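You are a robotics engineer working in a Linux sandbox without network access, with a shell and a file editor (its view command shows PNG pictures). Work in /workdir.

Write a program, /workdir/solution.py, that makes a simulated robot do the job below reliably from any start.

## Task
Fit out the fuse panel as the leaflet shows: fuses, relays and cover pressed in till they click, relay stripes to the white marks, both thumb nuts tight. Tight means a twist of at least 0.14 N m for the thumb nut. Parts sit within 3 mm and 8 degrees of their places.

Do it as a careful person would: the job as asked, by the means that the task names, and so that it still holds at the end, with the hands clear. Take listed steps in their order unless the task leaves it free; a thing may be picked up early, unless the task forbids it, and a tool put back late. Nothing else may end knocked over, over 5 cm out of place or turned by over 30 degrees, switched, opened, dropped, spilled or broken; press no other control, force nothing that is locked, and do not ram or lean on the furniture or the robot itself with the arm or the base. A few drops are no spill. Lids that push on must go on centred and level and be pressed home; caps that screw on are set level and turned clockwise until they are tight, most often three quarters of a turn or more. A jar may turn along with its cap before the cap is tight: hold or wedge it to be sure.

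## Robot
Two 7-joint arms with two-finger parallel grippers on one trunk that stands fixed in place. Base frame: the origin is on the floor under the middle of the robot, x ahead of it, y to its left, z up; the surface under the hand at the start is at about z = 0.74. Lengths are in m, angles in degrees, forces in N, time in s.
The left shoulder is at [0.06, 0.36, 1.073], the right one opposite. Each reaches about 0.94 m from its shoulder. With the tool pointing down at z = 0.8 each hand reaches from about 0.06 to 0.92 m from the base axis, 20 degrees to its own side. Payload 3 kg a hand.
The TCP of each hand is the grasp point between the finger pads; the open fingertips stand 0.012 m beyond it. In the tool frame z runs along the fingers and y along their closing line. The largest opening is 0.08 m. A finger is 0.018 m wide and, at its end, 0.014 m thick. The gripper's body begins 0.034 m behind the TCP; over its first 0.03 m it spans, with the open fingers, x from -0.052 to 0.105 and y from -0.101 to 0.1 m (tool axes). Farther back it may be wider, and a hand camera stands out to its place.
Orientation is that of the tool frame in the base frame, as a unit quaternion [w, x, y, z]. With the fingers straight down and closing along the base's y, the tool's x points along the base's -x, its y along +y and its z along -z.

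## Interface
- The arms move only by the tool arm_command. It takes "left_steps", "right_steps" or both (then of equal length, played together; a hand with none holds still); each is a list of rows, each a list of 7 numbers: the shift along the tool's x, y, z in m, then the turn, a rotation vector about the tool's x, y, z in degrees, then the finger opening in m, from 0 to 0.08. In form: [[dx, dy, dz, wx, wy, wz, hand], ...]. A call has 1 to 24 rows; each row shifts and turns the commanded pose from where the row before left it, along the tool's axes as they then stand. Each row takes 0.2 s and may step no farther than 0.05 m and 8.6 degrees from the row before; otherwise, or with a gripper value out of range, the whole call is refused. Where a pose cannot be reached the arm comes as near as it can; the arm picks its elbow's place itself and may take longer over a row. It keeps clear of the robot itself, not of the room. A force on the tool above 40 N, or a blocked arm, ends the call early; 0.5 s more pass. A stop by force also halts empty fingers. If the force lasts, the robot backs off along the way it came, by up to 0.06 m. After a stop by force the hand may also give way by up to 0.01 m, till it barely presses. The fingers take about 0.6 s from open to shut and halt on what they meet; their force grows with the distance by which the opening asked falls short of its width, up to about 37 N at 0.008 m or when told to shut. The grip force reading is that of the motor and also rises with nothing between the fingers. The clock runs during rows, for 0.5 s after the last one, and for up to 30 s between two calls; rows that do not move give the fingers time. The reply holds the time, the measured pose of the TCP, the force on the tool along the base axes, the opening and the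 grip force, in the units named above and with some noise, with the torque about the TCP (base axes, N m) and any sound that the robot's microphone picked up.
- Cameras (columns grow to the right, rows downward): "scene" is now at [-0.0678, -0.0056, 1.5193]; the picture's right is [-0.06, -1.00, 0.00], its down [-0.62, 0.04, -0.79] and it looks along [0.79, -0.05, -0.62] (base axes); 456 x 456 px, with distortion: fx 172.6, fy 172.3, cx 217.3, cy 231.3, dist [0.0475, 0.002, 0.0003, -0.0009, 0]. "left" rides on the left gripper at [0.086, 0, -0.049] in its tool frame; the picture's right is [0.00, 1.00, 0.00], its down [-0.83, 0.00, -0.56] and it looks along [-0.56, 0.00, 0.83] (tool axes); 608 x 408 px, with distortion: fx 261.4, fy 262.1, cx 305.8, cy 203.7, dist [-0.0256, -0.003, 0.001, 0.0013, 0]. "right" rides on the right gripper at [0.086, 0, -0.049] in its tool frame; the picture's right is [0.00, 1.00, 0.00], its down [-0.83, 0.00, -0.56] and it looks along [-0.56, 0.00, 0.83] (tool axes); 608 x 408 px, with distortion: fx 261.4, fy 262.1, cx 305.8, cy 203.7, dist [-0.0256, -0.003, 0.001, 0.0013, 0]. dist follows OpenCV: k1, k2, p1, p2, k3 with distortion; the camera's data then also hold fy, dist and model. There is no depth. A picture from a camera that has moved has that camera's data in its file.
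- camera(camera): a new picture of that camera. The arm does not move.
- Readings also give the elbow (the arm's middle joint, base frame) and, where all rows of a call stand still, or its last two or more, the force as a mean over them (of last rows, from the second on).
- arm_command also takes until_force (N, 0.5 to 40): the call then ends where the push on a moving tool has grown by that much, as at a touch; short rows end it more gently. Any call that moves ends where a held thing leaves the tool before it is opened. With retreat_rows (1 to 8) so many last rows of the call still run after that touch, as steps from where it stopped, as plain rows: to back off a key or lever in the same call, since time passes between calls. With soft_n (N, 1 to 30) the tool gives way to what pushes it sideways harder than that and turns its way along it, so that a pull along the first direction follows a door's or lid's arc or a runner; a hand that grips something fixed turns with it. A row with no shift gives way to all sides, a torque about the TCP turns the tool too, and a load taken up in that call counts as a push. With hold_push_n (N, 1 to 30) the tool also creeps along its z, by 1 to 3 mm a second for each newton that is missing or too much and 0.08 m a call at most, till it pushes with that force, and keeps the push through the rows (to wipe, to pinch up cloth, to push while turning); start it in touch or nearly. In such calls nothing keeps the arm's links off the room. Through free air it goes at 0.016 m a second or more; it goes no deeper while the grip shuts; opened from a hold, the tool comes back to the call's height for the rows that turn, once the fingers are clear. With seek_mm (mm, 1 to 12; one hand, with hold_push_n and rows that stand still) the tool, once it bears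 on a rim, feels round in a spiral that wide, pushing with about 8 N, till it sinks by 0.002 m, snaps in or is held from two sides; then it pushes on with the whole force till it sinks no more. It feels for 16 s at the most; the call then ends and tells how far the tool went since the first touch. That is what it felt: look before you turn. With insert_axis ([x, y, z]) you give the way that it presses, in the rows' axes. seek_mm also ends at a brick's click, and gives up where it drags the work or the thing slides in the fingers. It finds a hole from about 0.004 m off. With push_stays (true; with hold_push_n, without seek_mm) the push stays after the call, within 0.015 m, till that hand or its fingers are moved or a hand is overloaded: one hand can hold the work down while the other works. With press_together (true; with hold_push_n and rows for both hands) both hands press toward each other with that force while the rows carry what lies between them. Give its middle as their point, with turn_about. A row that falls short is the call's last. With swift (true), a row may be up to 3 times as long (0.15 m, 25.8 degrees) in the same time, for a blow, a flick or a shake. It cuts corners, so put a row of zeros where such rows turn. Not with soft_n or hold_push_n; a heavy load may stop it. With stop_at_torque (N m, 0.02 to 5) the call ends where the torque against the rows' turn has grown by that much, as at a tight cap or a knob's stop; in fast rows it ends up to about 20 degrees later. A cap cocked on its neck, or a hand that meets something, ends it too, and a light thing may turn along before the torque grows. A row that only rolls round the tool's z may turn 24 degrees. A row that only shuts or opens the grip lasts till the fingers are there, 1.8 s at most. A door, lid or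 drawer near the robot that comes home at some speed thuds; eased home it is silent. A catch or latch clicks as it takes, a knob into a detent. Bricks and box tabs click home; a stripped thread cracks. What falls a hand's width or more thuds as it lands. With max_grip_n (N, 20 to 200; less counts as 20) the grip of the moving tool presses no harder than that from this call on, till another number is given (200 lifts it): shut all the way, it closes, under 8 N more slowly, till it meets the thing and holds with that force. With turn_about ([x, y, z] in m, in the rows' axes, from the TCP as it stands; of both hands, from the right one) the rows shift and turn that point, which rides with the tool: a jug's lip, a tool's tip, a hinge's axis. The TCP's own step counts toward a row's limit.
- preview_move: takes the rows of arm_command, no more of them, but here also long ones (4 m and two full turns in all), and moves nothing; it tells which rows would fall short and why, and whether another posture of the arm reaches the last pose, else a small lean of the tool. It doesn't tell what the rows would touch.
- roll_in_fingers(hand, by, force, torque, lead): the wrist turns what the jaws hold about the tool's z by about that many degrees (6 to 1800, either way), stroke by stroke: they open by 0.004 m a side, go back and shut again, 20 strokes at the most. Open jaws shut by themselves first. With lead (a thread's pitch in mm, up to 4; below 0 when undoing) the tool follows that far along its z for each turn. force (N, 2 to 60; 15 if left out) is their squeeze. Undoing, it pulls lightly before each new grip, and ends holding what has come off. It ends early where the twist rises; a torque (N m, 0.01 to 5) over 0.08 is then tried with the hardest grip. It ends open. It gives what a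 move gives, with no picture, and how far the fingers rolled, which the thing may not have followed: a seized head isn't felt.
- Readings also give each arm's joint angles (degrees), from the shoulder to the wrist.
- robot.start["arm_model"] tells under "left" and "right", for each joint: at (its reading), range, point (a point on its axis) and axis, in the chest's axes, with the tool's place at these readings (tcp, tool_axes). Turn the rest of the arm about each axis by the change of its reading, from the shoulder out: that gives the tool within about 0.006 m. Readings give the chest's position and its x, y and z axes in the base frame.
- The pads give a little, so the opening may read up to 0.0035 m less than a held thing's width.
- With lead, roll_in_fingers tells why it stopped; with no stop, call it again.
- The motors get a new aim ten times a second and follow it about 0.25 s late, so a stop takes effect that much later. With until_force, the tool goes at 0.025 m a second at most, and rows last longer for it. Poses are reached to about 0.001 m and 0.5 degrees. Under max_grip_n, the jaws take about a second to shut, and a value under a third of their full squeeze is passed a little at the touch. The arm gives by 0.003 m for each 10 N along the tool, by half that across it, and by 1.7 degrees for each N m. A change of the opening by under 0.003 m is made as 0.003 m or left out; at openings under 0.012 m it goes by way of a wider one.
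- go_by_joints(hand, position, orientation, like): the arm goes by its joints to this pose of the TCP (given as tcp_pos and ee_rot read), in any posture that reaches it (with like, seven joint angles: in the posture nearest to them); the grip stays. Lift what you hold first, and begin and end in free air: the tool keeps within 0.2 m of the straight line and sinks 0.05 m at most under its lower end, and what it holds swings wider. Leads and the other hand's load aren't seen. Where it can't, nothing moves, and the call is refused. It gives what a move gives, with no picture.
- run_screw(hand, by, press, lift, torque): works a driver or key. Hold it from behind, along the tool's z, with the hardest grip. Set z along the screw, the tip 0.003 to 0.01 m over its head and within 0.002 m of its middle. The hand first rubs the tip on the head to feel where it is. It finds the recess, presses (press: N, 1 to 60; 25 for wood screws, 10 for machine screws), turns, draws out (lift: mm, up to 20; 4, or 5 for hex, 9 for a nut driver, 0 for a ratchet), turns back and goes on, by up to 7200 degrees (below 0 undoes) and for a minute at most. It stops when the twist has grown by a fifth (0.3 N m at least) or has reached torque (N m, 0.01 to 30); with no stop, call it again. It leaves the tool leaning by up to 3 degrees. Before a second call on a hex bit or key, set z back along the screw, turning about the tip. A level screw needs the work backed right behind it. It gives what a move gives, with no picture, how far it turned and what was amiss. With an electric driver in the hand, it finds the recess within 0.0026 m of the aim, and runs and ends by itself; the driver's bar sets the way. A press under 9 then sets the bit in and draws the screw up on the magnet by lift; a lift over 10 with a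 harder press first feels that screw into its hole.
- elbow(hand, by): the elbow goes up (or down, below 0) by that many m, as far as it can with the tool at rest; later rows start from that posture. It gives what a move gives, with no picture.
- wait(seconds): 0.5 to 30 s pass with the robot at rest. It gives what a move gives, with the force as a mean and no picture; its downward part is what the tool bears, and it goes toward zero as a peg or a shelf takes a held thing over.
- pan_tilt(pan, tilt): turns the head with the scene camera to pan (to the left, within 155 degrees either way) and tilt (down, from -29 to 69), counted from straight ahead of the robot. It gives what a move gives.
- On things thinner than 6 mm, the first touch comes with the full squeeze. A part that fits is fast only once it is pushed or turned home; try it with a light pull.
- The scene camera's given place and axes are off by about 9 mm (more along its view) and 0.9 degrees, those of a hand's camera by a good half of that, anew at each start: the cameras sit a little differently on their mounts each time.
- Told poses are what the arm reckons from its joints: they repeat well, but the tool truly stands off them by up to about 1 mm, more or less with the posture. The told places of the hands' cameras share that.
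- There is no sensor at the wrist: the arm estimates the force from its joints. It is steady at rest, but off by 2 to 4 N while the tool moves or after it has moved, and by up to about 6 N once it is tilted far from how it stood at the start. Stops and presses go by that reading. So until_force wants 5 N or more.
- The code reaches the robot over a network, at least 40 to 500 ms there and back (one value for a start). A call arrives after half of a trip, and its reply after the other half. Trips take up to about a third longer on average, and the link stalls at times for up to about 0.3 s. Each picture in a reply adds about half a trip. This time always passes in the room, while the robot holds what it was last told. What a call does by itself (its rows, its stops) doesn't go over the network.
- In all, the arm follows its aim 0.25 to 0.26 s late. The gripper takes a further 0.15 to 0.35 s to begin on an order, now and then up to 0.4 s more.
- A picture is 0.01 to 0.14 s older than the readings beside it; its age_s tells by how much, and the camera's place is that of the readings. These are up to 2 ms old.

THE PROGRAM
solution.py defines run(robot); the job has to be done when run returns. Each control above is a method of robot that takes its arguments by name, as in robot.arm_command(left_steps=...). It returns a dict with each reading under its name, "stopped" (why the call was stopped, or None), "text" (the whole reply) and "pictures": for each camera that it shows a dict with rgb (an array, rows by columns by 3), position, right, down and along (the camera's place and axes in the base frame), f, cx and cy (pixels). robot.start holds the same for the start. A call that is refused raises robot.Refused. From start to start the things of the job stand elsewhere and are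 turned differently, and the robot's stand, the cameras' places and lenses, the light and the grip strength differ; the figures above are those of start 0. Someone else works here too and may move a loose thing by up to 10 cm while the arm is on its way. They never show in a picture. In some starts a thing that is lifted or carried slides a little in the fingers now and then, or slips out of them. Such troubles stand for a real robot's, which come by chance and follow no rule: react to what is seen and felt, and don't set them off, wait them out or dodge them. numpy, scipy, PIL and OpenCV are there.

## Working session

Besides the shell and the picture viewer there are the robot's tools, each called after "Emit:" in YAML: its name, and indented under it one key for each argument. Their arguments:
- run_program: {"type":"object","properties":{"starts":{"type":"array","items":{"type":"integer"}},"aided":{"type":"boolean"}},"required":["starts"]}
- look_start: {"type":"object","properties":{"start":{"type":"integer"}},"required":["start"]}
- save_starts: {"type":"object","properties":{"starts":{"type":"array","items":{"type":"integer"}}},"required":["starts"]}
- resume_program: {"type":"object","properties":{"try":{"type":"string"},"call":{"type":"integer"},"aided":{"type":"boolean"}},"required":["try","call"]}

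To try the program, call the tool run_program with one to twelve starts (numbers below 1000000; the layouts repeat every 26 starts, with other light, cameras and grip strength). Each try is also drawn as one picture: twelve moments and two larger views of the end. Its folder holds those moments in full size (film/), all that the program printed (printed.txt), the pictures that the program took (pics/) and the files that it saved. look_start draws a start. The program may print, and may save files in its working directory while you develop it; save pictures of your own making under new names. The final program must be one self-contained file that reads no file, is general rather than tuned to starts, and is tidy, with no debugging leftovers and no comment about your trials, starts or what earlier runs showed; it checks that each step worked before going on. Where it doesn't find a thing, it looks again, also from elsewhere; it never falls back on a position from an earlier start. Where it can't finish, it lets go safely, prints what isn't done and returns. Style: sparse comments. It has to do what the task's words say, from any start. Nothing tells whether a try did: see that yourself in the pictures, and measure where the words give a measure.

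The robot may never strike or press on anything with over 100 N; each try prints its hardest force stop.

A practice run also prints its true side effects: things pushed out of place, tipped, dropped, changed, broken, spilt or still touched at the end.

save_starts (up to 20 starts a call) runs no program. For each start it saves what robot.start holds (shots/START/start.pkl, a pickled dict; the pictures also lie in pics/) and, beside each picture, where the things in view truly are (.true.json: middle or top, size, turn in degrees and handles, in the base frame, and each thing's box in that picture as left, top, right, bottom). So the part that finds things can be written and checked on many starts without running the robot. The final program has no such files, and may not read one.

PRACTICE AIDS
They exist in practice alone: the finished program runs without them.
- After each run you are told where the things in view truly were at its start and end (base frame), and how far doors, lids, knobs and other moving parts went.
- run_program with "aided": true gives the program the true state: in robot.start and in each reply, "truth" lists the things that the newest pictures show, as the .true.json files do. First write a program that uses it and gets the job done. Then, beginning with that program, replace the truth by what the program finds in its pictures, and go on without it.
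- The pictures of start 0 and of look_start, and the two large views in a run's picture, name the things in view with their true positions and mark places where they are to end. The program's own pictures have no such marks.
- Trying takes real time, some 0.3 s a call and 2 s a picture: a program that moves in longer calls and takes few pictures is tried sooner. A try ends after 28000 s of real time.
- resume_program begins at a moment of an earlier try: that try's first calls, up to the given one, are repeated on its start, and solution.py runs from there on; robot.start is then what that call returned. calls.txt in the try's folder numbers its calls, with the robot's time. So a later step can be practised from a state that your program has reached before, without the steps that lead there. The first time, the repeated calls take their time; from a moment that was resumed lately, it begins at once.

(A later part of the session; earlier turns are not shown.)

```bash
cd /workdir; cat src/d_*.py
```

```text
# ---------------------------------------------------------------- pictures

def placement(picture):
    axes = frame(np.transpose([picture['right'], picture['down'], picture['along']]))
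    return shift(picture['position']) @ spin(rotation_vector(axes))


def ramp(value, start, end):
    return np.clip((value - start) / (end - start), 0, 1)


class Camera:
    def __init__(self, picture, tool):
        self.told = inverse(tool) @ placement(picture)
        self.mount = self.told
        self.tint = np.ones(3, np.float32)

    def balance(self, views):
        whites = np.array([view.white() for view in views if view.camera is self]).reshape(-1, 3)
        if len(whites):
            self.tint = np.median(whites / whites.mean(1, keepdims=True), 0).astype(np.float32)


class View:
    """One picture of a hand camera, with the place it was taken from."""

    def __init__(self, picture, camera, opening):
        self.camera, self.opening = camera, opening
        self.tool = placement(picture) @ inverse(camera.told)
        self.rgb = picture['rgb'].astype(np.float32) / 255
        self.focal = np.array([picture['f'], picture.get('fy', picture['f'])])
        self.centre = np.array([picture['cx'], picture['cy']])
        self.dist = picture.get('dist', np.zeros(5))
        self.fingers = finger_boxes(opening).at(self.tool)
        self.maps = {}

    @property
    def pose(self):
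        return self.tool @ self.camera.mount

    def project(self, points, pose=None):
        local = carry(inverse(self.pose if pose is None else pose), points)
        depth = np.maximum(local[..., 2], 1e-4)
        x, y = local[..., 0] / depth, local[..., 1] / depth
        k1, k2, p1, p2, k3 = self.dist
        r2 = np.minimum(x * x + y * y, 3)
        gain = 1 + r2 * (k1 + r2 * (k2 + r2 * k3)) + 2 * (p1 * y + p2 * x)
        return np.stack([x * gain + p2 * r2, y * gain + p1 * r2], -1) * self.focal + self.centre

    def sample(self, image, points):
        pixels = self.project(points).astype(np.float32)
        count = pixels.size // 2
        padded = np.zeros((count // 512 + 1, 512, 2), np.float32)
        padded.ravel()[:2 * count] = pixels.ravel()
        values = cv2.remap(image, padded, None, cv2.INTER_LINEAR, borderMode=cv2.BORDER_REPLICATE)
        return values.reshape(-1, *image.shape[2:])[:count].reshape(pixels.shape[:-1] + image.shape[2:])

    def frames(self, points, margin=3):
        pixels = self.project(points)
        return ((pixels > margin) & (pixels < np.array(self.rgb.shape[1::-1]) - 1 - margin)).all(-1)

    def sees(self, points, screens=Boxes()):
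        flat = np.reshape(points, (-1, 3))
        clear, screens = self.frames(flat), screens + self.fingers
        for batch in np.array_split(np.flatnonzero(clear), 1 + len(flat) // 8000):
            clear[batch] = ~screens.hide(flat[batch], spot(self.pose)).any(0)
        return clear.reshape(np.shape(points)[:-1])

    def grain(self, point):
        """Size of a pixel at that point."""
        return length(point - spot(self.pose)) / self.focal[0]

    def white(self):
        """Colour of the bright, grey part of the picture, which is the table."""
        pixels = self.rgb[::4, ::4].reshape(-1, 3)
        level = pixels.min(1)
        low, high = np.percentile(level, [55, 85])
        return np.median(pixels[(level >= low) & (level <= high)], 0)

    def hsv(self):
        balanced = cv2.GaussianBlur(self.rgb, (0, 0), 0.7) / self.camera.tint
        return cv2.cvtColor(balanced / (self.white() / self.camera.tint).mean(), cv2.COLOR_RGB2HSV)

    def paint_map(self, name):
        if name not in self.maps:
            hue, saturation, value = cv2.split(self.hsv())
            middle, spread, saturations, values = PAINTS[name]
            match = ramp(np.abs((hue - middle + 180) % 360 - 180), spread + 8, spread)
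            for channel, (a, b, c, d) in ((saturation, saturations), (value, values)):
                match = match * ramp(channel, a, b) * ramp(channel, d, c)
            self.maps[name] = np.maximum(np.uint8(255 * match), self.paint_map(ALSO[name]) if name in ALSO else 0)
        return self.maps[name]

    def paint(self, name, points):
        """How well the picture fits that paint at the points, from 0 to 1."""
        return self.sample(self.paint_map(name), points) / 255


# Hue and its spread; then saturation and brightness, each as: none, full, full, none.
PAINTS = {
    'black': (0, 180, (-1, 0, 2, 3), (-1, 0, 0.22, 0.42)),
    'glossy black': (0, 180, (-1, 0, 0.3, 0.5), (-1, 0, 0.38, 0.55)),
    'white': (0, 180, (-1, 0, 0.15, 0.35), (0.3, 0.55, 3, 4)),
    'glass': (198, 12, (0.04, 0.08, 0.22, 0.32), (0.3, 0.5, 3, 4)),
    'red': (358, 6, (0.22, 0.45, 2, 3), (0.12, 0.25, 3, 4)),
    'orange': (23, 5, (0.35, 0.6, 2, 3), (0.35, 0.7, 3, 4)),
    'shaded orange': (13, 7, (0.5, 0.7, 2, 3), (0.03, 0.08, 0.7, 0.9)),
    'yellow': (51, 5, (0.25, 0.5, 2, 3), (0.2, 0.45, 3, 4)),
    'shaded yellow': (43, 5, (0.55, 0.75, 2, 3), (0.04, 0.12, 0.7, 0.9)),
    'green': (135, 15, (0.12, 0.3, 2, 3), (0.08, 0.18, 3, 4)),
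    'blue': (221, 10, (0.3, 0.55, 2, 3), (0.06, 0.16, 3, 4)),
    'brown': (19, 5, (0.2, 0.42, 2, 3), (0.03, 0.08, 0.65, 0.9)),
    'copper': (22, 6, (0.3, 0.55, 2, 3), (0.15, 0.3, 3, 4)),
    'brass': (40, 6, (0.45, 0.68, 2, 3), (0.08, 0.2, 3, 4)),
    'glint': (52, 10, (0.15, 0.28, 0.6, 0.75), (0.95, 1.1, 3, 4)),
    'blade': (36, 7, (0.25, 0.5, 2, 3), (0.08, 0.25, 3, 4)),
    'wood': (33, 9, (0.15, 0.3, 2, 3), (0.1, 0.25, 3, 4)),
}
ALSO = {'shaded orange': 'orange', 'shaded yellow': 'yellow', 'glossy black': 'black', 'brass': 'glint',
        'blade': 'glint'}


class Overhead:
    """Maps of paints on level planes over the table, agreed between several views."""

    def __init__(self, views, table, screens=Boxes(), cell=0.003, centre=(0.65, 0.0), half=(0.38, 0.63)):
        self.views, self.table, self.screens, self.cell = views, table, screens, cell
        self.xs, self.ys = centre[0] + span(half[0], cell), centre[1] + span(half[1], cell)
        self.weights, self.gaps = functools.cache(self.weights), functools.cache(self.gaps)

    def points(self, height):
        return grid(self.xs, self.ys, [self.table + height]).reshape(len(self.xs), -1, 3)

    def weights(self, height):
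        points = self.points(height)
        return [np.float32(np.maximum(unit(spot(view.pose) - points)[..., 2] - 0.45, 0))
                * cv2.erode(np.uint8(view.sees(points, self.screens)), np.ones((5, 5))) for view in self.views]

    def gaps(self, height, boxes):
        return np.float32([boxes.clearance(row) for row in self.points(height)])

    def heat(self, paint, height):
        points, weights = self.points(height), self.weights(round(height, 2))
        total = np.zeros(points.shape[:2], np.float32)
        for view, weight in zip(self.views, weights):
            total[weight > 0] += weight[weight > 0] * view.paint(paint, points[weight > 0])
        return total / (sum(weights) + 0.03)

    def locate(self, pieces, height, yaws, taken=Boxes(), rim=0.012):
        """Level pose at which the pieces best cover their paints, clear of the given boxes; how well."""
        allowed = self.gaps(max(height, 2 * MM), taken) > 0
        heats = [allowed * self.heat(piece.paint, height + piece.centre[2] + piece.half[2]) for piece in pieces]
        steps = span(max(length(np.abs(p.centre[:2]) + p.half[:2]) for p in pieces) + 2 * rim, self.cell)
        best = -np.inf, None
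        for yaw in yaws:
            local, response = carry(turn(Z, -yaw), grid(steps, steps, [0])), 0
            for piece, heat in zip(pieces, heats):
                excess = (np.abs(local - piece.centre) - piece.half)[:, :2].max(1).reshape(len(steps), -1)
                inside, around = excess < 0, (excess > 0) & (excess < rim)
                kernel = inside / inside.sum() - around / around.sum()
                response += cv2.filter2D(heat, -1, kernel, borderType=cv2.BORDER_CONSTANT) / len(pieces)
            i, j = np.unravel_index(response.argmax(), response.shape)
            if response[i, j] > best[0]:
                best = response[i, j], shift([self.xs[i], self.ys[j], self.table + height]) @ turn(Z, yaw)
        return best[::-1]

    def blobs(self, paint, height, taken):
        """Places clear of the boxes where a patch of the paint stands out, the clearest first."""
        heat = self.heat(paint, height) * (self.gaps(height, taken) > (height > 0.02) * 0.006)
        inner, outer = (cv2.GaussianBlur(heat, (0, 0), size / self.cell) for size in (0.006, 0.02))
        response = inner - outer
        peaks = (response == cv2.dilate(response, np.ones((7, 7)))) & (response > 0.1)
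        return self.points(height)[peaks][np.argsort(-response[peaks])]


def find_edges(view, shape, poses, reach, screens):
    """Along each contour normal: the offset to the likeliest edge and how strong that is."""
    k, e, points, normals = shape.outline(poses, spot(view.pose))
    shown = view.sees(points + 0.8 * MM * normals, screens)
    k, e, points, normals = k[shown], e[shown], points[shown], normals[shown]
    step = max(0.5 * view.grain(spot(poses[0])), reach / 12)
    offsets = span(max(reach, 2 * step) + 2 * step, step)
    line = points[:, None] + offsets[:, None] * normals[:, None]
    colours = view.sample(view.rgb, line)
    level = 0.15 + 0.5 * (colours[:, 2:] + colours[:, :-2]).max(-1) / 2
    strength = length(colours[:, 2:] - colours[:, :-2]) / level
    for paint in set(shape.paints) - {''}:
        own = shape.paints[shape.owner[e]] == paint
        match = np.pad(view.paint(paint, line[own]), ((0, 0), (3, 3)), 'edge')
        strength[own] *= 0.25 + 0.75 * ramp(match[:, :-8] - match[:, 8:], 0, 0.5)
    inner = strength[:, 1:-1]
    crest = (inner >= strength[:, :-2]) & (inner >= strength[:, 2:])
    best = (inner * crest * np.exp(-0.5 * (offsets[2:-2] / max(reach, 2 * step)) ** 2)).argmax(1)
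    left, top, right = (strength[np.arange(len(best)), best + i] for i in range(3))
    fraction = np.clip(0.5 * (right - left) / np.maximum(2 * top - left - right, 1e-6), -0.5, 0.5)
    top = top * crest.any(1)
    return k, e, points, normals, offsets[best + 2] + fraction * step, top / (top + 0.15)


def align(views, shape, poses, slack, reaches, screens=Boxes(), axes=np.eye(4), floor=None):
    """Draw the poses' contours onto the pictures' edges. Slack: m and degrees, along the given axes."""
    basis = np.kron(np.eye(2), axes[:3, :3])
    prior = basis @ np.diag(np.r_[slack[:3], np.radians(slack[3:])] ** -2.0) @ basis.T
    first = poses = np.reshape(poses, (-1, 4, 4))
    for reach in reaches:
        drift = np.hstack([spot(poses) - spot(first), rotation_vector(poses @ inverse(first))])
        matrix, pull = np.tile(prior, (len(poses), 1, 1)), -drift @ prior
        for view in views:
            k, e, points, normals, offset, strength = find_edges(view, shape, poses, reach, screens)
            grain = np.hypot(view.grain(spot(poses[0])), 0.4 * MM)
            weight = strength ** 2 * shape.size[e] / (4 * MM) / grain ** 2
            weight /= 1 + (offset / (0.35 * reach + 0.3 * grain)) ** 2
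            slope = np.hstack([normals, np.cross(points - spot(poses)[k], normals)])
            share = (k == np.arange(len(poses))[:, None]) * weight
            matrix += (share @ (slope[:, :, None] * slope[:, None]).reshape(-1, 36)).reshape(-1, 6, 6)
            pull += share @ (slope * offset[:, None])
        if floor is not None:
            corners = carry(poses, shape.corners)
            lowest = corners[np.arange(len(poses)), corners[..., 2].argmin(1)]
            slope = np.hstack([np.tile(Z, (len(poses), 1)), np.cross(lowest - spot(poses), Z)])
            gap = floor - lowest[:, 2]
            weight = np.where(gap > 0, 0.5 * MM, 1.5 * MM - 0.5 * gap)[:, None] ** -2.0
            matrix += weight[..., None] * slope[:, :, None] * slope[:, None]
            pull += weight * slope * gap[:, None]
        step = np.linalg.solve(matrix, pull[..., None])[..., 0]
        poses = frame((spin(step[:, 3:]) @ poses)[:, :3, :3], spot(poses) + step[:, :3])
    return poses


def rate(views, shape, poses, screens=Boxes()):
    """Evidence for each pose from edges and paints; near 1 for a perfect match, below 0 for none."""
    count, (edges, fill) = len(poses), np.zeros((2, len(poses)))
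    body = shape.pieces[0].half
    girth, area = 8 * length(body) / 3 ** 0.5 * 1.3, 2 * (body * np.roll(body, 1)).sum()
    for view in views:
        grain = np.hypot(view.grain(spot(poses[0])), 0.6 * MM)
        k, e, points, normals, offset, strength = find_edges(view, shape, poses, 1.5 * grain, screens)
        spill = view.paint(shape.paints[0].removeprefix('glossy '), points + 3 * grain * normals)
        support = strength / (1 + (offset / grain) ** 2) - 0.3 - 0.5 * spill * (shape.owner[e] == 0)
        edges += np.bincount(k, shape.size[e] * support, count) / girth
        k, f, points, areas = shape.surface(poses, spot(view.pose))
        areas = areas * view.sees(points, screens) / area * np.where(shape.face_owner[f] == 0, 1, 2)
        for paint in set(shape.paints) - {''}:
            own = shape.paints[shape.face_owner[f]] == paint
            fill += np.bincount(k[own], areas[own] * (view.paint(paint, points[own]) - 0.5), count)
    return (edges + fill) / len(views)


# ---------------------------------------------------------------- the panel's lettering

def ink_map(view, panel, xs, ys):
    points = carry(panel, grid(xs, ys, [PLATE_TOP * MM]))
    return view.sample(view.rgb, points).min(-1).reshape(len(xs), len(ys)), points.reshape(len(xs), -1, 3)


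def match_lettering(view, panel, cell=0.001):
    """Where the labels seem to lie in this view, when the panel is only roughly known."""
    xs, ys = np.arange(-0.1, 0.12, cell), np.arange(-0.215, 0.145, cell)
    ink, points = ink_map(view, panel, xs, ys)
    ink = cv2.morphologyEx(ink, cv2.MORPH_TOPHAT, np.ones((7, 7))) * view.sees(points)
    ink = cv2.GaussianBlur(np.minimum(ink, 0.35), (0, 0), 1.5).astype(np.float32)
    margin, best = 32, (-np.inf, None)
    for yaw, scale in itertools.product(span(9, 1.5), (0.97, 1.0, 1.03)):
        centres = carry(turn(Z, yaw), LABEL_SPOTS * [scale, scale, 1])
        template = np.zeros((len(xs) - 2 * margin, len(ys) - 2 * margin), np.float32)
        for centre, half in zip(centres, LABELS[:, 2:]):
            gap = np.maximum(np.abs(xs[margin:-margin, None] - centre[0]) - half[0],
                             np.abs(ys[margin:-margin] - centre[1]) - half[1])
            template += (gap < -0.003) * 2.0 - (gap < 0.001)
        response = cv2.matchTemplate(ink, template, cv2.TM_CCORR)
        peak = np.unravel_index(response.argmax(), response.shape)
        if response[peak] > best[0]:
            best = response[peak], centres + np.r_[np.subtract(peak, margin) * cell, 0]
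    return best[1]


def read_labels(view, panel, centres, screens):
    """Indices of the labels in plain sight and the pixels of their centres."""
    found = []
    for i, (centre, half) in enumerate(zip(centres, LABELS[:, 2:])):
        inked = carry(panel, centre + grid([-1, 1], [-1, 0, 1], [1]) * [*half - 0.0015, 0.5 * MM])
        if not view.sees(inked, screens).all() or unit(spot(view.pose) - inked[0])[2] < 0.45:
            continue
        for _ in range(4):
            xs, ys = centre[0] + span(half[0], 0.3 * MM), centre[1] + span(half[1], 0.3 * MM)
            grey = ink_map(view, panel, xs, ys)[0]
            dark, light = np.percentile(grey, [20, 95])
            ink = np.clip((grey - dark) / (light - dark + 1e-6) - 0.2, 0, 0.7) + 1e-9
            centre = np.array([ink.sum(1) @ xs / ink.sum(), ink.sum(0) @ ys / ink.sum(), centre[2]])
        if light - dark > 0.15 and ink[[0, -1]].mean(1).max() < 0.03 and ink[:, [0, -1]].mean(0).max() < 0.08:
            found.append((i, *view.project(carry(panel, centre))))
    found = np.reshape(found, (-1, 3))
    return found[:, 0].astype(int), found[:, 1:]


def adjust(views, readings, panel, mount_slack):
    """Fit the cameras' mounts and the panel's pose to the labels read in the views."""
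    cameras = list(dict.fromkeys(view.camera for view in views))
    slack = np.r_[0.03, 0.03, 0.01, 0.1, np.tile([mount_slack] * 3 + [0.015] * 3, len(cameras)),
                  np.full(3 * len(views), 0.5 * MM)]

    def unpack(scaled):
        place, mounts, sways = np.split(scaled * slack, [4, 4 + 6 * len(cameras)])
        return (panel @ shift(place[:3]) @ spin(place[3] * Z),
                [c.mount @ shift(m[:3]) @ spin(m[3:]) for c, m in zip(cameras, mounts.reshape(-1, 6))],
                shift(sways.reshape(-1, 3)))

    def misses(scaled):
        pose, mounts, sways = unpack(scaled)
        spots = carry(pose, LABEL_SPOTS)
        errors = np.concatenate([
            view.project(spots[index], sway @ view.tool @ mounts[cameras.index(view.camera)]) - pixels
            for view, (index, pixels), sway in zip(views, readings, sways)]).ravel() / 0.2
        return np.r_[errors / (1 + (errors / 2) ** 2) ** 0.25, scaled]

    result = least_squares(misses, np.zeros(len(slack)), method='lm', max_nfev=12 * len(slack))
    pose, mounts, _ = unpack(result.x)
    for camera, mount in zip(cameras, mounts):
        camera.mount = mount
    return pose, 0.2 * np.median(np.abs(result.fun[:-len(slack)]))


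def panel_offset(view, panel, screens):
    """How far the panel seems to stand off its place, which shows the arm's own error at this pose."""
    index, pixels = read_labels(view, panel, LABEL_SPOTS, screens)
    spots = carry(panel, LABEL_SPOTS[index])

    def misses(scaled):
        return np.r_[(view.project(spots + scaled * MM) - pixels).ravel() / 0.4, scaled / [1, 1, 0.7]]

    return least_squares(misses, np.zeros(3), loss='soft_l1').x * MM


def pad_offset(views):
    """How far the finger pads seem to stand off their place in these views of one camera and opening."""
    still = copy.copy(views[0])
    still.rgb, still.maps = np.median([view.rgb for view in views], 0), {}
    still.tool, still.fingers = np.eye(4), Boxes()
    shape = pads(np.mean([view.opening for view in views]))
    return spot(align([still], shape, np.eye(4), [0.01] * 3 + [0.001] * 3, np.array([3, 2, 1.5, 1, 1]) * MM)[0])


def calibrate(views, panel):
    """Set the cameras' mounts by the panel's lettering and the finger pads; the panel's exact pose."""
    near = [view for view in views
            if view.sees(carry(panel, LABEL_SPOTS)).sum() >= 6 and view.grain(spot(panel)) < 1.45 * MM]
    readings = [read_labels(view, panel, match_lettering(view, panel), Boxes()) for view in near]
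    if sum(len(index) for index, _ in readings) < 20:
        raise Setback("the panel's lettering could not be read")
    panel, _ = adjust(near, readings, panel, 0.008)
    for mount_slack in (0.008, 1e-4):
        readings = [read_labels(view, panel, LABEL_SPOTS, PANEL.boxes.at(panel)) for view in near]
        panel, miss = adjust(near, readings, panel, mount_slack)
        for camera in {view.camera for view in near if mount_slack > MM}:
            camera.mount = shift(-pad_offset([view for view in views if view.camera is camera])) @ camera.mount
    if miss > 0.15 or len({view.camera for view, (index, _) in zip(near, readings) if len(index) >= 10}) < 2:
        for view in views:
            view.camera.mount = view.camera.told
        raise Setback('the cameras could not be calibrated')
    return panel
```

```bash
cd /workdir; cat src/e_*.py
```

```text
# ---------------------------------------------------------------- finding parts

CUBE = frame(Rotation.create_group('O').as_matrix())
LYING, ON_EDGE, UPRIGHT = turn(Y, 90), turn(X, 90), turn(X, 180)
LEVEL = np.array([0.01, 0.01, 0.004, 4, 4, 25])
RESTING = np.array([0.01, 0.01, 0.0003, 0.2, 0.2, 25])
FREE = np.array([0.01, 0.01, 0.01, 20, 20, 25])
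STEADY = np.array([0.0005, 0.0003, 0.0005, 0.3, 0.5, 0.3])
SLIDING = np.array([0.005, 0.0003, 0.004, 0.4, 10, 0.4])
DOUBTFUL, LIKELY, SURE = 0.25, 0.4, 0.65


class Kind:
    """A sort of part.

    rests, yaws: the ways it can lie. twins: turns that leave its body looking alike.
    alike: turns that leave it fitting. downs: its axes that may point down when it is put aside.
    grips: frames with y along a line that the jaws can close on, and the half size of what they meet.
    """

    def __init__(self, name, shape, rests, yaws, twins, alike, downs, grips):
        self.name, self.family, self.shape = name, name.split()[-1], shape
        self.twins, self.alike = np.reshape(twins, (-1, 4, 4)), np.reshape(alike, (-1, 4, 4))
        self.downs, self.grips = np.array(downs), [(face, np.array(half)) for face, half in grips]
        self.body = Shape(shape.pieces[0], pitch=10 if self.family == 'cover' else 5)
        self.paint, self.half = shape.pieces[0].paint.split()[-1], shape.pieces[0].half
        self.rests = np.array([turn(Z, yaw) @ rest for rest in rests for yaw in yaws])
        self.off_centre = -0.022 if self.family == 'cover' else 0  # keeps its end in the camera's view
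        self.usual = {'fuse': 1.15, 'relay': 0.7, 'nut': 0.75}.get(self.family, 0.55)
        self.height = -carry(rests[0], shape.corners)[:, 2].min()


def plug_grips(shape):
    x, y, z = shape.pieces[0].half
    return [(np.eye(4), (x, y, z)), (turn(Z, 90), (y, x, z)), (ON_EDGE, (x, z, y))]


def fuse(colour):
    shape = fuse_shape('shaded ' + colour if 'shaded ' + colour in PAINTS else colour)
    return Kind(colour + ' fuse', shape, [LYING, ON_EDGE, UPRIGHT], range(0, 180, 30), turn(X, [0, 90, 180, 270]),
                turn(Z, [0, 180]), [X, -X],
                plug_grips(shape) + [(shift(5.9 * MM * Z) @ ON_EDGE, (0.0022, 0.0169, 0.0077))])


def relay(colour):
    shape = relay_shape('glossy black' if colour == 'black' else colour)
    kind = Kind(colour + ' relay', shape, [LYING, turn(Y, 65), turn(Y, 115)], np.arange(0, 180, 22.5), CUBE,
                np.eye(4), [X, -X, Y, -Y], plug_grips(shape))
    if colour == 'black':  # among dark things only its blades and stripe give it away
        shape.areas[shape.face_owner > 0] *= 3
        kind.body, kind.usual, kind.rests = shape, 1.0, np.vstack([kind.rests, turn(Z, 180) @ kind.rests])
    return kind


FUSES = {colour: fuse(colour) for colour in ('green', 'yellow', 'orange', 'blue', 'red')}
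RELAYS = {colour: relay(colour) for colour in ('black', 'blue', 'brown')}
THUMB_NUT = Kind('thumb nut', NUT, [UPRIGHT, LYING], range(0, 360, 30), turn(X, [0, 180]),
                 turn(Z, np.arange(0, 360, 20)), [Z],
                 [(turn(Z, yaw), (0.006, 0.0102, 0.0045)) for yaw in range(0, 180, 20)]
                 + [(shift(2 * MM * Z) @ ON_EDGE, (0.006, 0.0065, 0.006))])
THUMB_NUT.body = NUT
MAIN_LINK = Kind('copper link', LINK, [UPRIGHT], [0], np.eye(4), turn(Z, [0, 180]), [Z],
                 [(np.eye(4), LINK.pieces[0].half)])
FUSE_COVER = Kind('fuse cover', COVER, [UPRIGHT], [0], np.eye(4), turn(Z, [0, 180]), [Z],
                  [(np.eye(4), COVER.pieces[0].half)])


class Part:
    """A part on the table; or, with the width that it is gripped by, in the frame of the tool that holds it."""

    def __init__(self, kind, pose, merit=0.0, width=0.0):
        self.kind, self.pose, self.merit, self.width = kind, pose, merit, width

    @property
    def boxes(self):
        return self.kind.shape.boxes.at(self.pose)

    def clashes(self, boxes):
        """Whether its core reaches into the boxes."""
        return boxes.clearance(carry(self.pose, grid(*[[-0.6, 0, 0.6]] * 3) * self.kind.half)).min() < -MM


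def best_views(views, point, screens, count=4):
    ring = point + grid([-0.008, 0.008], [-0.008, 0.008], [0.003])
    worth = [view.sees(ring, screens).mean() ** 2 * unit(spot(view.pose) - point)[2] / view.grain(point)
             for view in views]
    return [views[i] for i in np.argsort(worth)[::-1][:count] if worth[i] > 0.25 * max(worth)]


def focus(views, kind, paint, point, floor, screens):
    """The point near this one at which the paint gathers in all the views."""
    points = grid(point[0] + span(0.015, 0.003), point[1] + span(0.015, 0.003),
                  np.arange(floor + kind.height, max(floor + kind.height + 0.031, point[2] + 0.006), 0.003))
    ball = grid(*[span(0.0081, 0.004)] * 2, [0])
    ball = ball[length(ball) < 0.01]
    agreement = -2 * (points[:, 2] - floor) - 0.5 * ramp(screens.clearance(points) / kind.half.min(), 0.8, 0)
    for view in views:
        cloud = points[:, None] + 1.4 * ball @ view.pose[:3, :3].T
        agreement += view.paint(paint, cloud).mean(1) / len(views)
    return points[agreement.argmax()]


def laid_flat(poses, shape, floor):
    """The poses tipped onto their lowest face and set on the floor."""
    axes = poses[np.arange(len(poses)), :3, np.abs(poses[:, 2, :3]).argmax(1)]
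    lean = np.cross(axes * np.sign(axes[:, 2:]), Z)
    poses = frame((spin(unit(lean) * np.arcsin(length(lean))[:, None]) @ poses)[:, :3, :3], spot(poses))
    return shift((floor - carry(poses, shape.corners)[..., 2].min(1))[:, None] * Z) @ poses


def refine(views, kind, poses, slack, screens, floor):
    """Fit the body, then choose between the turns that leave it looking alike and fit the whole."""
    def fitted(shape, poses, reaches, count):
        if slack is RESTING:
            poses = laid_flat(poses, shape, floor)
        poses = poses[np.argsort(-rate(views, shape, poses, screens))[:count]]
        poses = align(views, shape, poses, slack, np.array(reaches) * MM, screens, floor=floor)
        merits = rate(views, shape, poses, screens)
        return Part(kind, poses[merits.argmax()], merits.max() / kind.usual)

    return fitted(kind.shape, fitted(kind.body, poses, [5, 4, 3, 2, 1.5], 6).pose @ kind.twins, [3, 2, 1.5, 1], 5)


def identify(views, kind, guess, floor, screens):
    """The part of this kind that best explains the views near the guessed pose."""
    screens = screens.near(spot(guess), 0.12)
    views = best_views(views, spot(guess), screens)
    if not views:
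        return Part(kind, guess, -1)
    if kind.family in ('link', 'cover'):
        poses = shift(grid([-4, 0, 4], [-4, 0, 4], [0]) * MM) @ guess
    else:
        paints = {kind.paint, kind.shape.paints[0]}
        centres = [focus(views, kind, paint, spot(guess), floor, screens) for paint in paints]
        poses = np.vstack([*shift(np.unique(centres, axis=0))[:, None] @ kind.rests, guess[None]])
    poses = align(views, kind.body, poses, LEVEL, np.array([6, 5, 4]) * MM, screens, floor=floor)
    poses = poses[np.argsort(-rate(views, kind.body, poses, screens))[:6]]
    flat = refine(views, kind, poses, RESTING, screens, floor)
    leaning = refine(views, kind, poses, FREE, screens, floor)
    propped = screens.clearance(carry(leaning.pose, kind.shape.points)).min() < 3 * MM
    leaning.merit -= 0.08 if propped else 0.22
    return max(flat, leaning, key=lambda part: part.merit)


def follow(view, part, screens, handicap):
    """The part as one more view shows it, at the height it is known to have; None if it has left its place."""
    shape, screens = part.kind.shape, screens.near(spot(part.pose), 0.12)
    pose = align([view], shape, part.pose, [0.002, 0.002, 0.0003, 1, 1, 2], np.array([2.5, 2, 1.5, 1]) * MM, screens)
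    merit = rate([view], shape, pose, screens)[0] / part.kind.usual + handicap
    shown = view.sees(carry(part.pose, shape.face_points), screens).mean()
    return Part(part.kind, pose[0], merit) if merit > 0.3 * part.merit * shown - 0.05 else None


def find_held(view, load, trust):
    """The load's pose in the tool's frame; it counts as having slid if that fits the view better by the trust."""
    def fitted(poses, slack, reaches):
        return align([view], shape, poses, slack, np.array(reaches) * MM, axes=view.tool)

    shape, expected = load.kind.shape, view.tool @ load.pose
    slid = view.tool @ shift(grid([-5, 0, 5], [0], [-4, 0, 4]) * MM) @ load.pose
    slid = fitted(slid, SLIDING, [3, 2.5, 2, 1.5])
    slid = slid[np.argsort(-rate([view], shape, slid))[:2]]
    if load.kind.family == 'relay':
        slid = np.vstack([slid[0] @ CUBE, slid[1] @ turn(Z, [0, 90, 180, 270])])
    poses = np.vstack([fitted(expected, STEADY, [2.5, 2, 1.5, 1, 0.7]), fitted(slid, SLIDING, [1.5, 1, 0.7, 0.7])])
    merits = rate([view], shape, poses) / load.kind.usual
    merits[1:] -= trust + 0.008 * np.minimum(degrees_from(poses[1:, :3, 2] @ expected[:3, 2]), 15)
    return Part(load.kind, inverse(view.tool) @ poses[merits.argmax()], merits.max(), load.width)


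def brightness(views, points):
    seen = np.array([view.frames(points) for view in views])
    light = np.array([view.sample(view.hsv(), points)[..., 2] for view in views])
    return ((light * seen).sum(0) + 0.07) / (seen.sum(0) + 0.1)


def find_leaflet(views, panel):
    """By its two dark drawings, then by where its print lies still between the views."""
    patches = [grid([0], np.r_[-178:-90:20], [30, 45, 60]), grid([0], np.r_[-35:50:20], [30, 45, 60]),
               np.vstack([grid([0], [-198, -78, -62, 72], [25, 45, 65]), grid([0], np.r_[-180:50:40], [9])])]
    poses = panel @ shift(grid(0.23 + span(0.1, 0.007), span(0.3, 0.007), [0]))
    levels = [brightness(views, carry(poses @ SLOPE, patch * MM)).mean(1) for patch in patches]
    steps = grid(span(0.018, 0.002), [0], span(8, 1))
    poses = poses[(levels[2] - np.maximum(*levels[:2])).argmax()] @ shift(steps * X) @ turn(Z, steps[:, 2])
    points = carry(poses @ SLOPE, grid([0], np.r_[-195:195:5], np.r_[15:150:6]) * MM)
    prints = np.array([view.sample(view.rgb[..., 1] - cv2.blur(view.rgb[..., 1], (15, 15)), points)
                       * view.frames(points) for view in views])
    pose = poses[((prints.sum(0) ** 2).sum(1) / (prints ** 2).sum((0, 2))).argmax()]
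    spots = grid([0], np.r_[-202:74:2], np.r_[15:80:3]) * MM
    ink = ramp(brightness(views, carry(pose @ SLOPE, spots)), 0.6, 0.4) + 1e-9
    return pose @ shift(np.clip(ink @ spots[:, 1] / ink.sum() + 0.0685, -0.008, 0.008) * Y)


class Bench:
    """What is known of the things on the table."""

    def __init__(self, panel, table):
        self.panel, self.table = panel, table
        self.stands, self.rest, self.leaflet = Boxes(), Boxes(), Boxes()
        self.loose, self.fitted = [], []

    def supports(self):
        return sum((part.boxes for part in self.fitted), (PANEL.boxes + LOOM).at(self.panel) + self.stands)

    def fixtures(self):
        return Boxes() if self.panel is None else self.supports() + self.leaflet

    def obstacles(self, without=None):
        return sum((part.boxes for part in self.loose if part is not without), self.fixtures())

    def floor(self, point):
        """Height of the table, or of the top of the panel or link rest if the point is well over that."""
        ledges = boxes_of(PANEL.pieces[:2]).at(self.panel) + self.rest
        over = (np.abs(carry(ledges.back, point)) < ledges.halves[:, 0] - 0.004)[:, :2].all(1)
        return (spot(ledges.poses)[over, 2] + ledges.halves[over, 0, 2]).max(initial=self.table)

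    def raised(self, part):
        return self.floor(spot(part.pose)) > self.table

    def handicap(self, part):
        """The merit that a black or clear part loses by lying on the dark panel."""
        return self.raised(part) * {'black': 0.2, 'glass': 0.6 * bool(self.fitted)}.get(part.kind.paint, 0)

    def identify(self, views, kind, guess):
        fixtures = self.fixtures()
        part = identify(views, kind, guess, self.floor(spot(guess)), fixtures)
        centre, solids = spot(part.pose), boxes_of([PANEL.pieces[0], PANEL.pieces[-1]]).at(self.panel)
        afloat = centre[2] > self.table + 0.03 and self.supports().clearance(centre) > 0.03
        buried = kind is not FUSE_COVER and (fixtures.clearance(centre) < -2 * MM
                                             or any(part.clashes(other.boxes) for other in self.fitted))
        if (afloat or buried or part.clashes(self.stands)
                or (solids + self.leaflet).clearance(spot(part.boxes.poses)).min() < -2.5 * MM):
            part.merit = -1
        if kind.family == 'fuse' and (kind.paint != 'red' or LOOM.at(self.panel).clearance(centre) > 0.012):
            part.merit /= 0.65 + 0.35 * ramp(abs(part.pose[2, 0]), 0.2, 0.7)  # on its edge or end it shows less
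        part.merit += self.handicap(part)
        if boxes_of([p for p in PANEL.pieces if p.paint == kind.paint]).at(self.panel).clearance(centre) < 0.012:
            part.merit -= 0.45
        return part

    def find_stands(self, views):
        overhead, self.stands = Overhead(views, self.table), Boxes()
        self.leaflet = LEAFLET.at(find_leaflet(views, self.panel))
        for shape in (FUSE_RACK, RELAY_RACK, LINK_REST):
            pose, _ = overhead.locate(shape.pieces[:1], 0, range(-90, 90, 5), self.fixtures())
            pose = align(best_views(views, spot(pose) + 0.02 * Z, Boxes()), shape, pose,
                         [0.01, 0.01, 1e-4, 0.01, 0.01, 5], np.array([6, 4, 2, 2]) * MM)[0]
            self.stands += shape.boxes.at(pose)
        self.rest = LINK_REST.boxes.at(pose)

    def search(self, views, overhead, kind, count, fixtures):
        """Whatever might be a part of this kind."""
        parts = []
        if kind is FUSE_COVER:
            for height in (0.025, 0.025, 0.06):
                guess = overhead.locate(COVER.pieces, height - 0.02, range(-90, 90, 5), fixtures)[0]
                parts.append(self.identify(views, kind, guess @ shift(0.015 * Z) @ UPRIGHT))
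                fixtures += COVER.boxes.at(guess)
            return parts
        if kind is MAIN_LINK:
            guesses = [overhead.locate(LINK.pieces[:1], height, range(-90, 90, 8), rim=0.007)[0]
                       for height in (0.0155, 0.0015, 0.031)]
        else:
            decoys = sum(part.kind.paint == kind.paint for part in self.fitted)
            levels = [(0.008, 4), (0.028, 2), (0.048, 1 + decoys)] + [(0.064, decoys)] * bool(self.fitted)
            guesses = [shift(point) for height, spare in levels
                       for point in overhead.blobs(kind.paint, height, fixtures)[:count + spare]]
        for guess in guesses:
            if all(length((spot(guess) - spot(part.pose))[:2]) > 0.02 for part in parts if part.merit > 0.7):
                parts.append(self.identify(views, kind, guess @ UPRIGHT))
        return parts

    def take_stock(self, views, wanted):
        """Find the wanted parts afresh; where two are seen in one place, the surer one counts."""
        overhead, fixtures = Overhead(views, self.table, self.leaflet), self.fixtures()
        found = [part for kind, count in collections.Counter(wanted).items()
                 for part in self.search(views, overhead, kind, count, fixtures)]
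        found += [Part(part.kind, part.pose, min(part.merit, LIKELY)) for part in self.loose]
        self.loose = []
        for part in sorted(found, key=lambda part: -part.merit):
            if part.merit > DOUBTFUL and not any(part.clashes(other.boxes) for other in self.loose):
                if part.merit > SURE or len(self.of_kind(part.kind)) < wanted.count(part.kind):
                    self.loose.append(part)

    def known(self, part):
        return any(part.clashes(other.boxes) for other in self.loose if other.merit > SURE)

    def forget(self, part):
        self.loose = [other for other in self.loose if other is not part]

    def of_kind(self, kind):
        return [part for part in self.loose if part.kind is kind]
```

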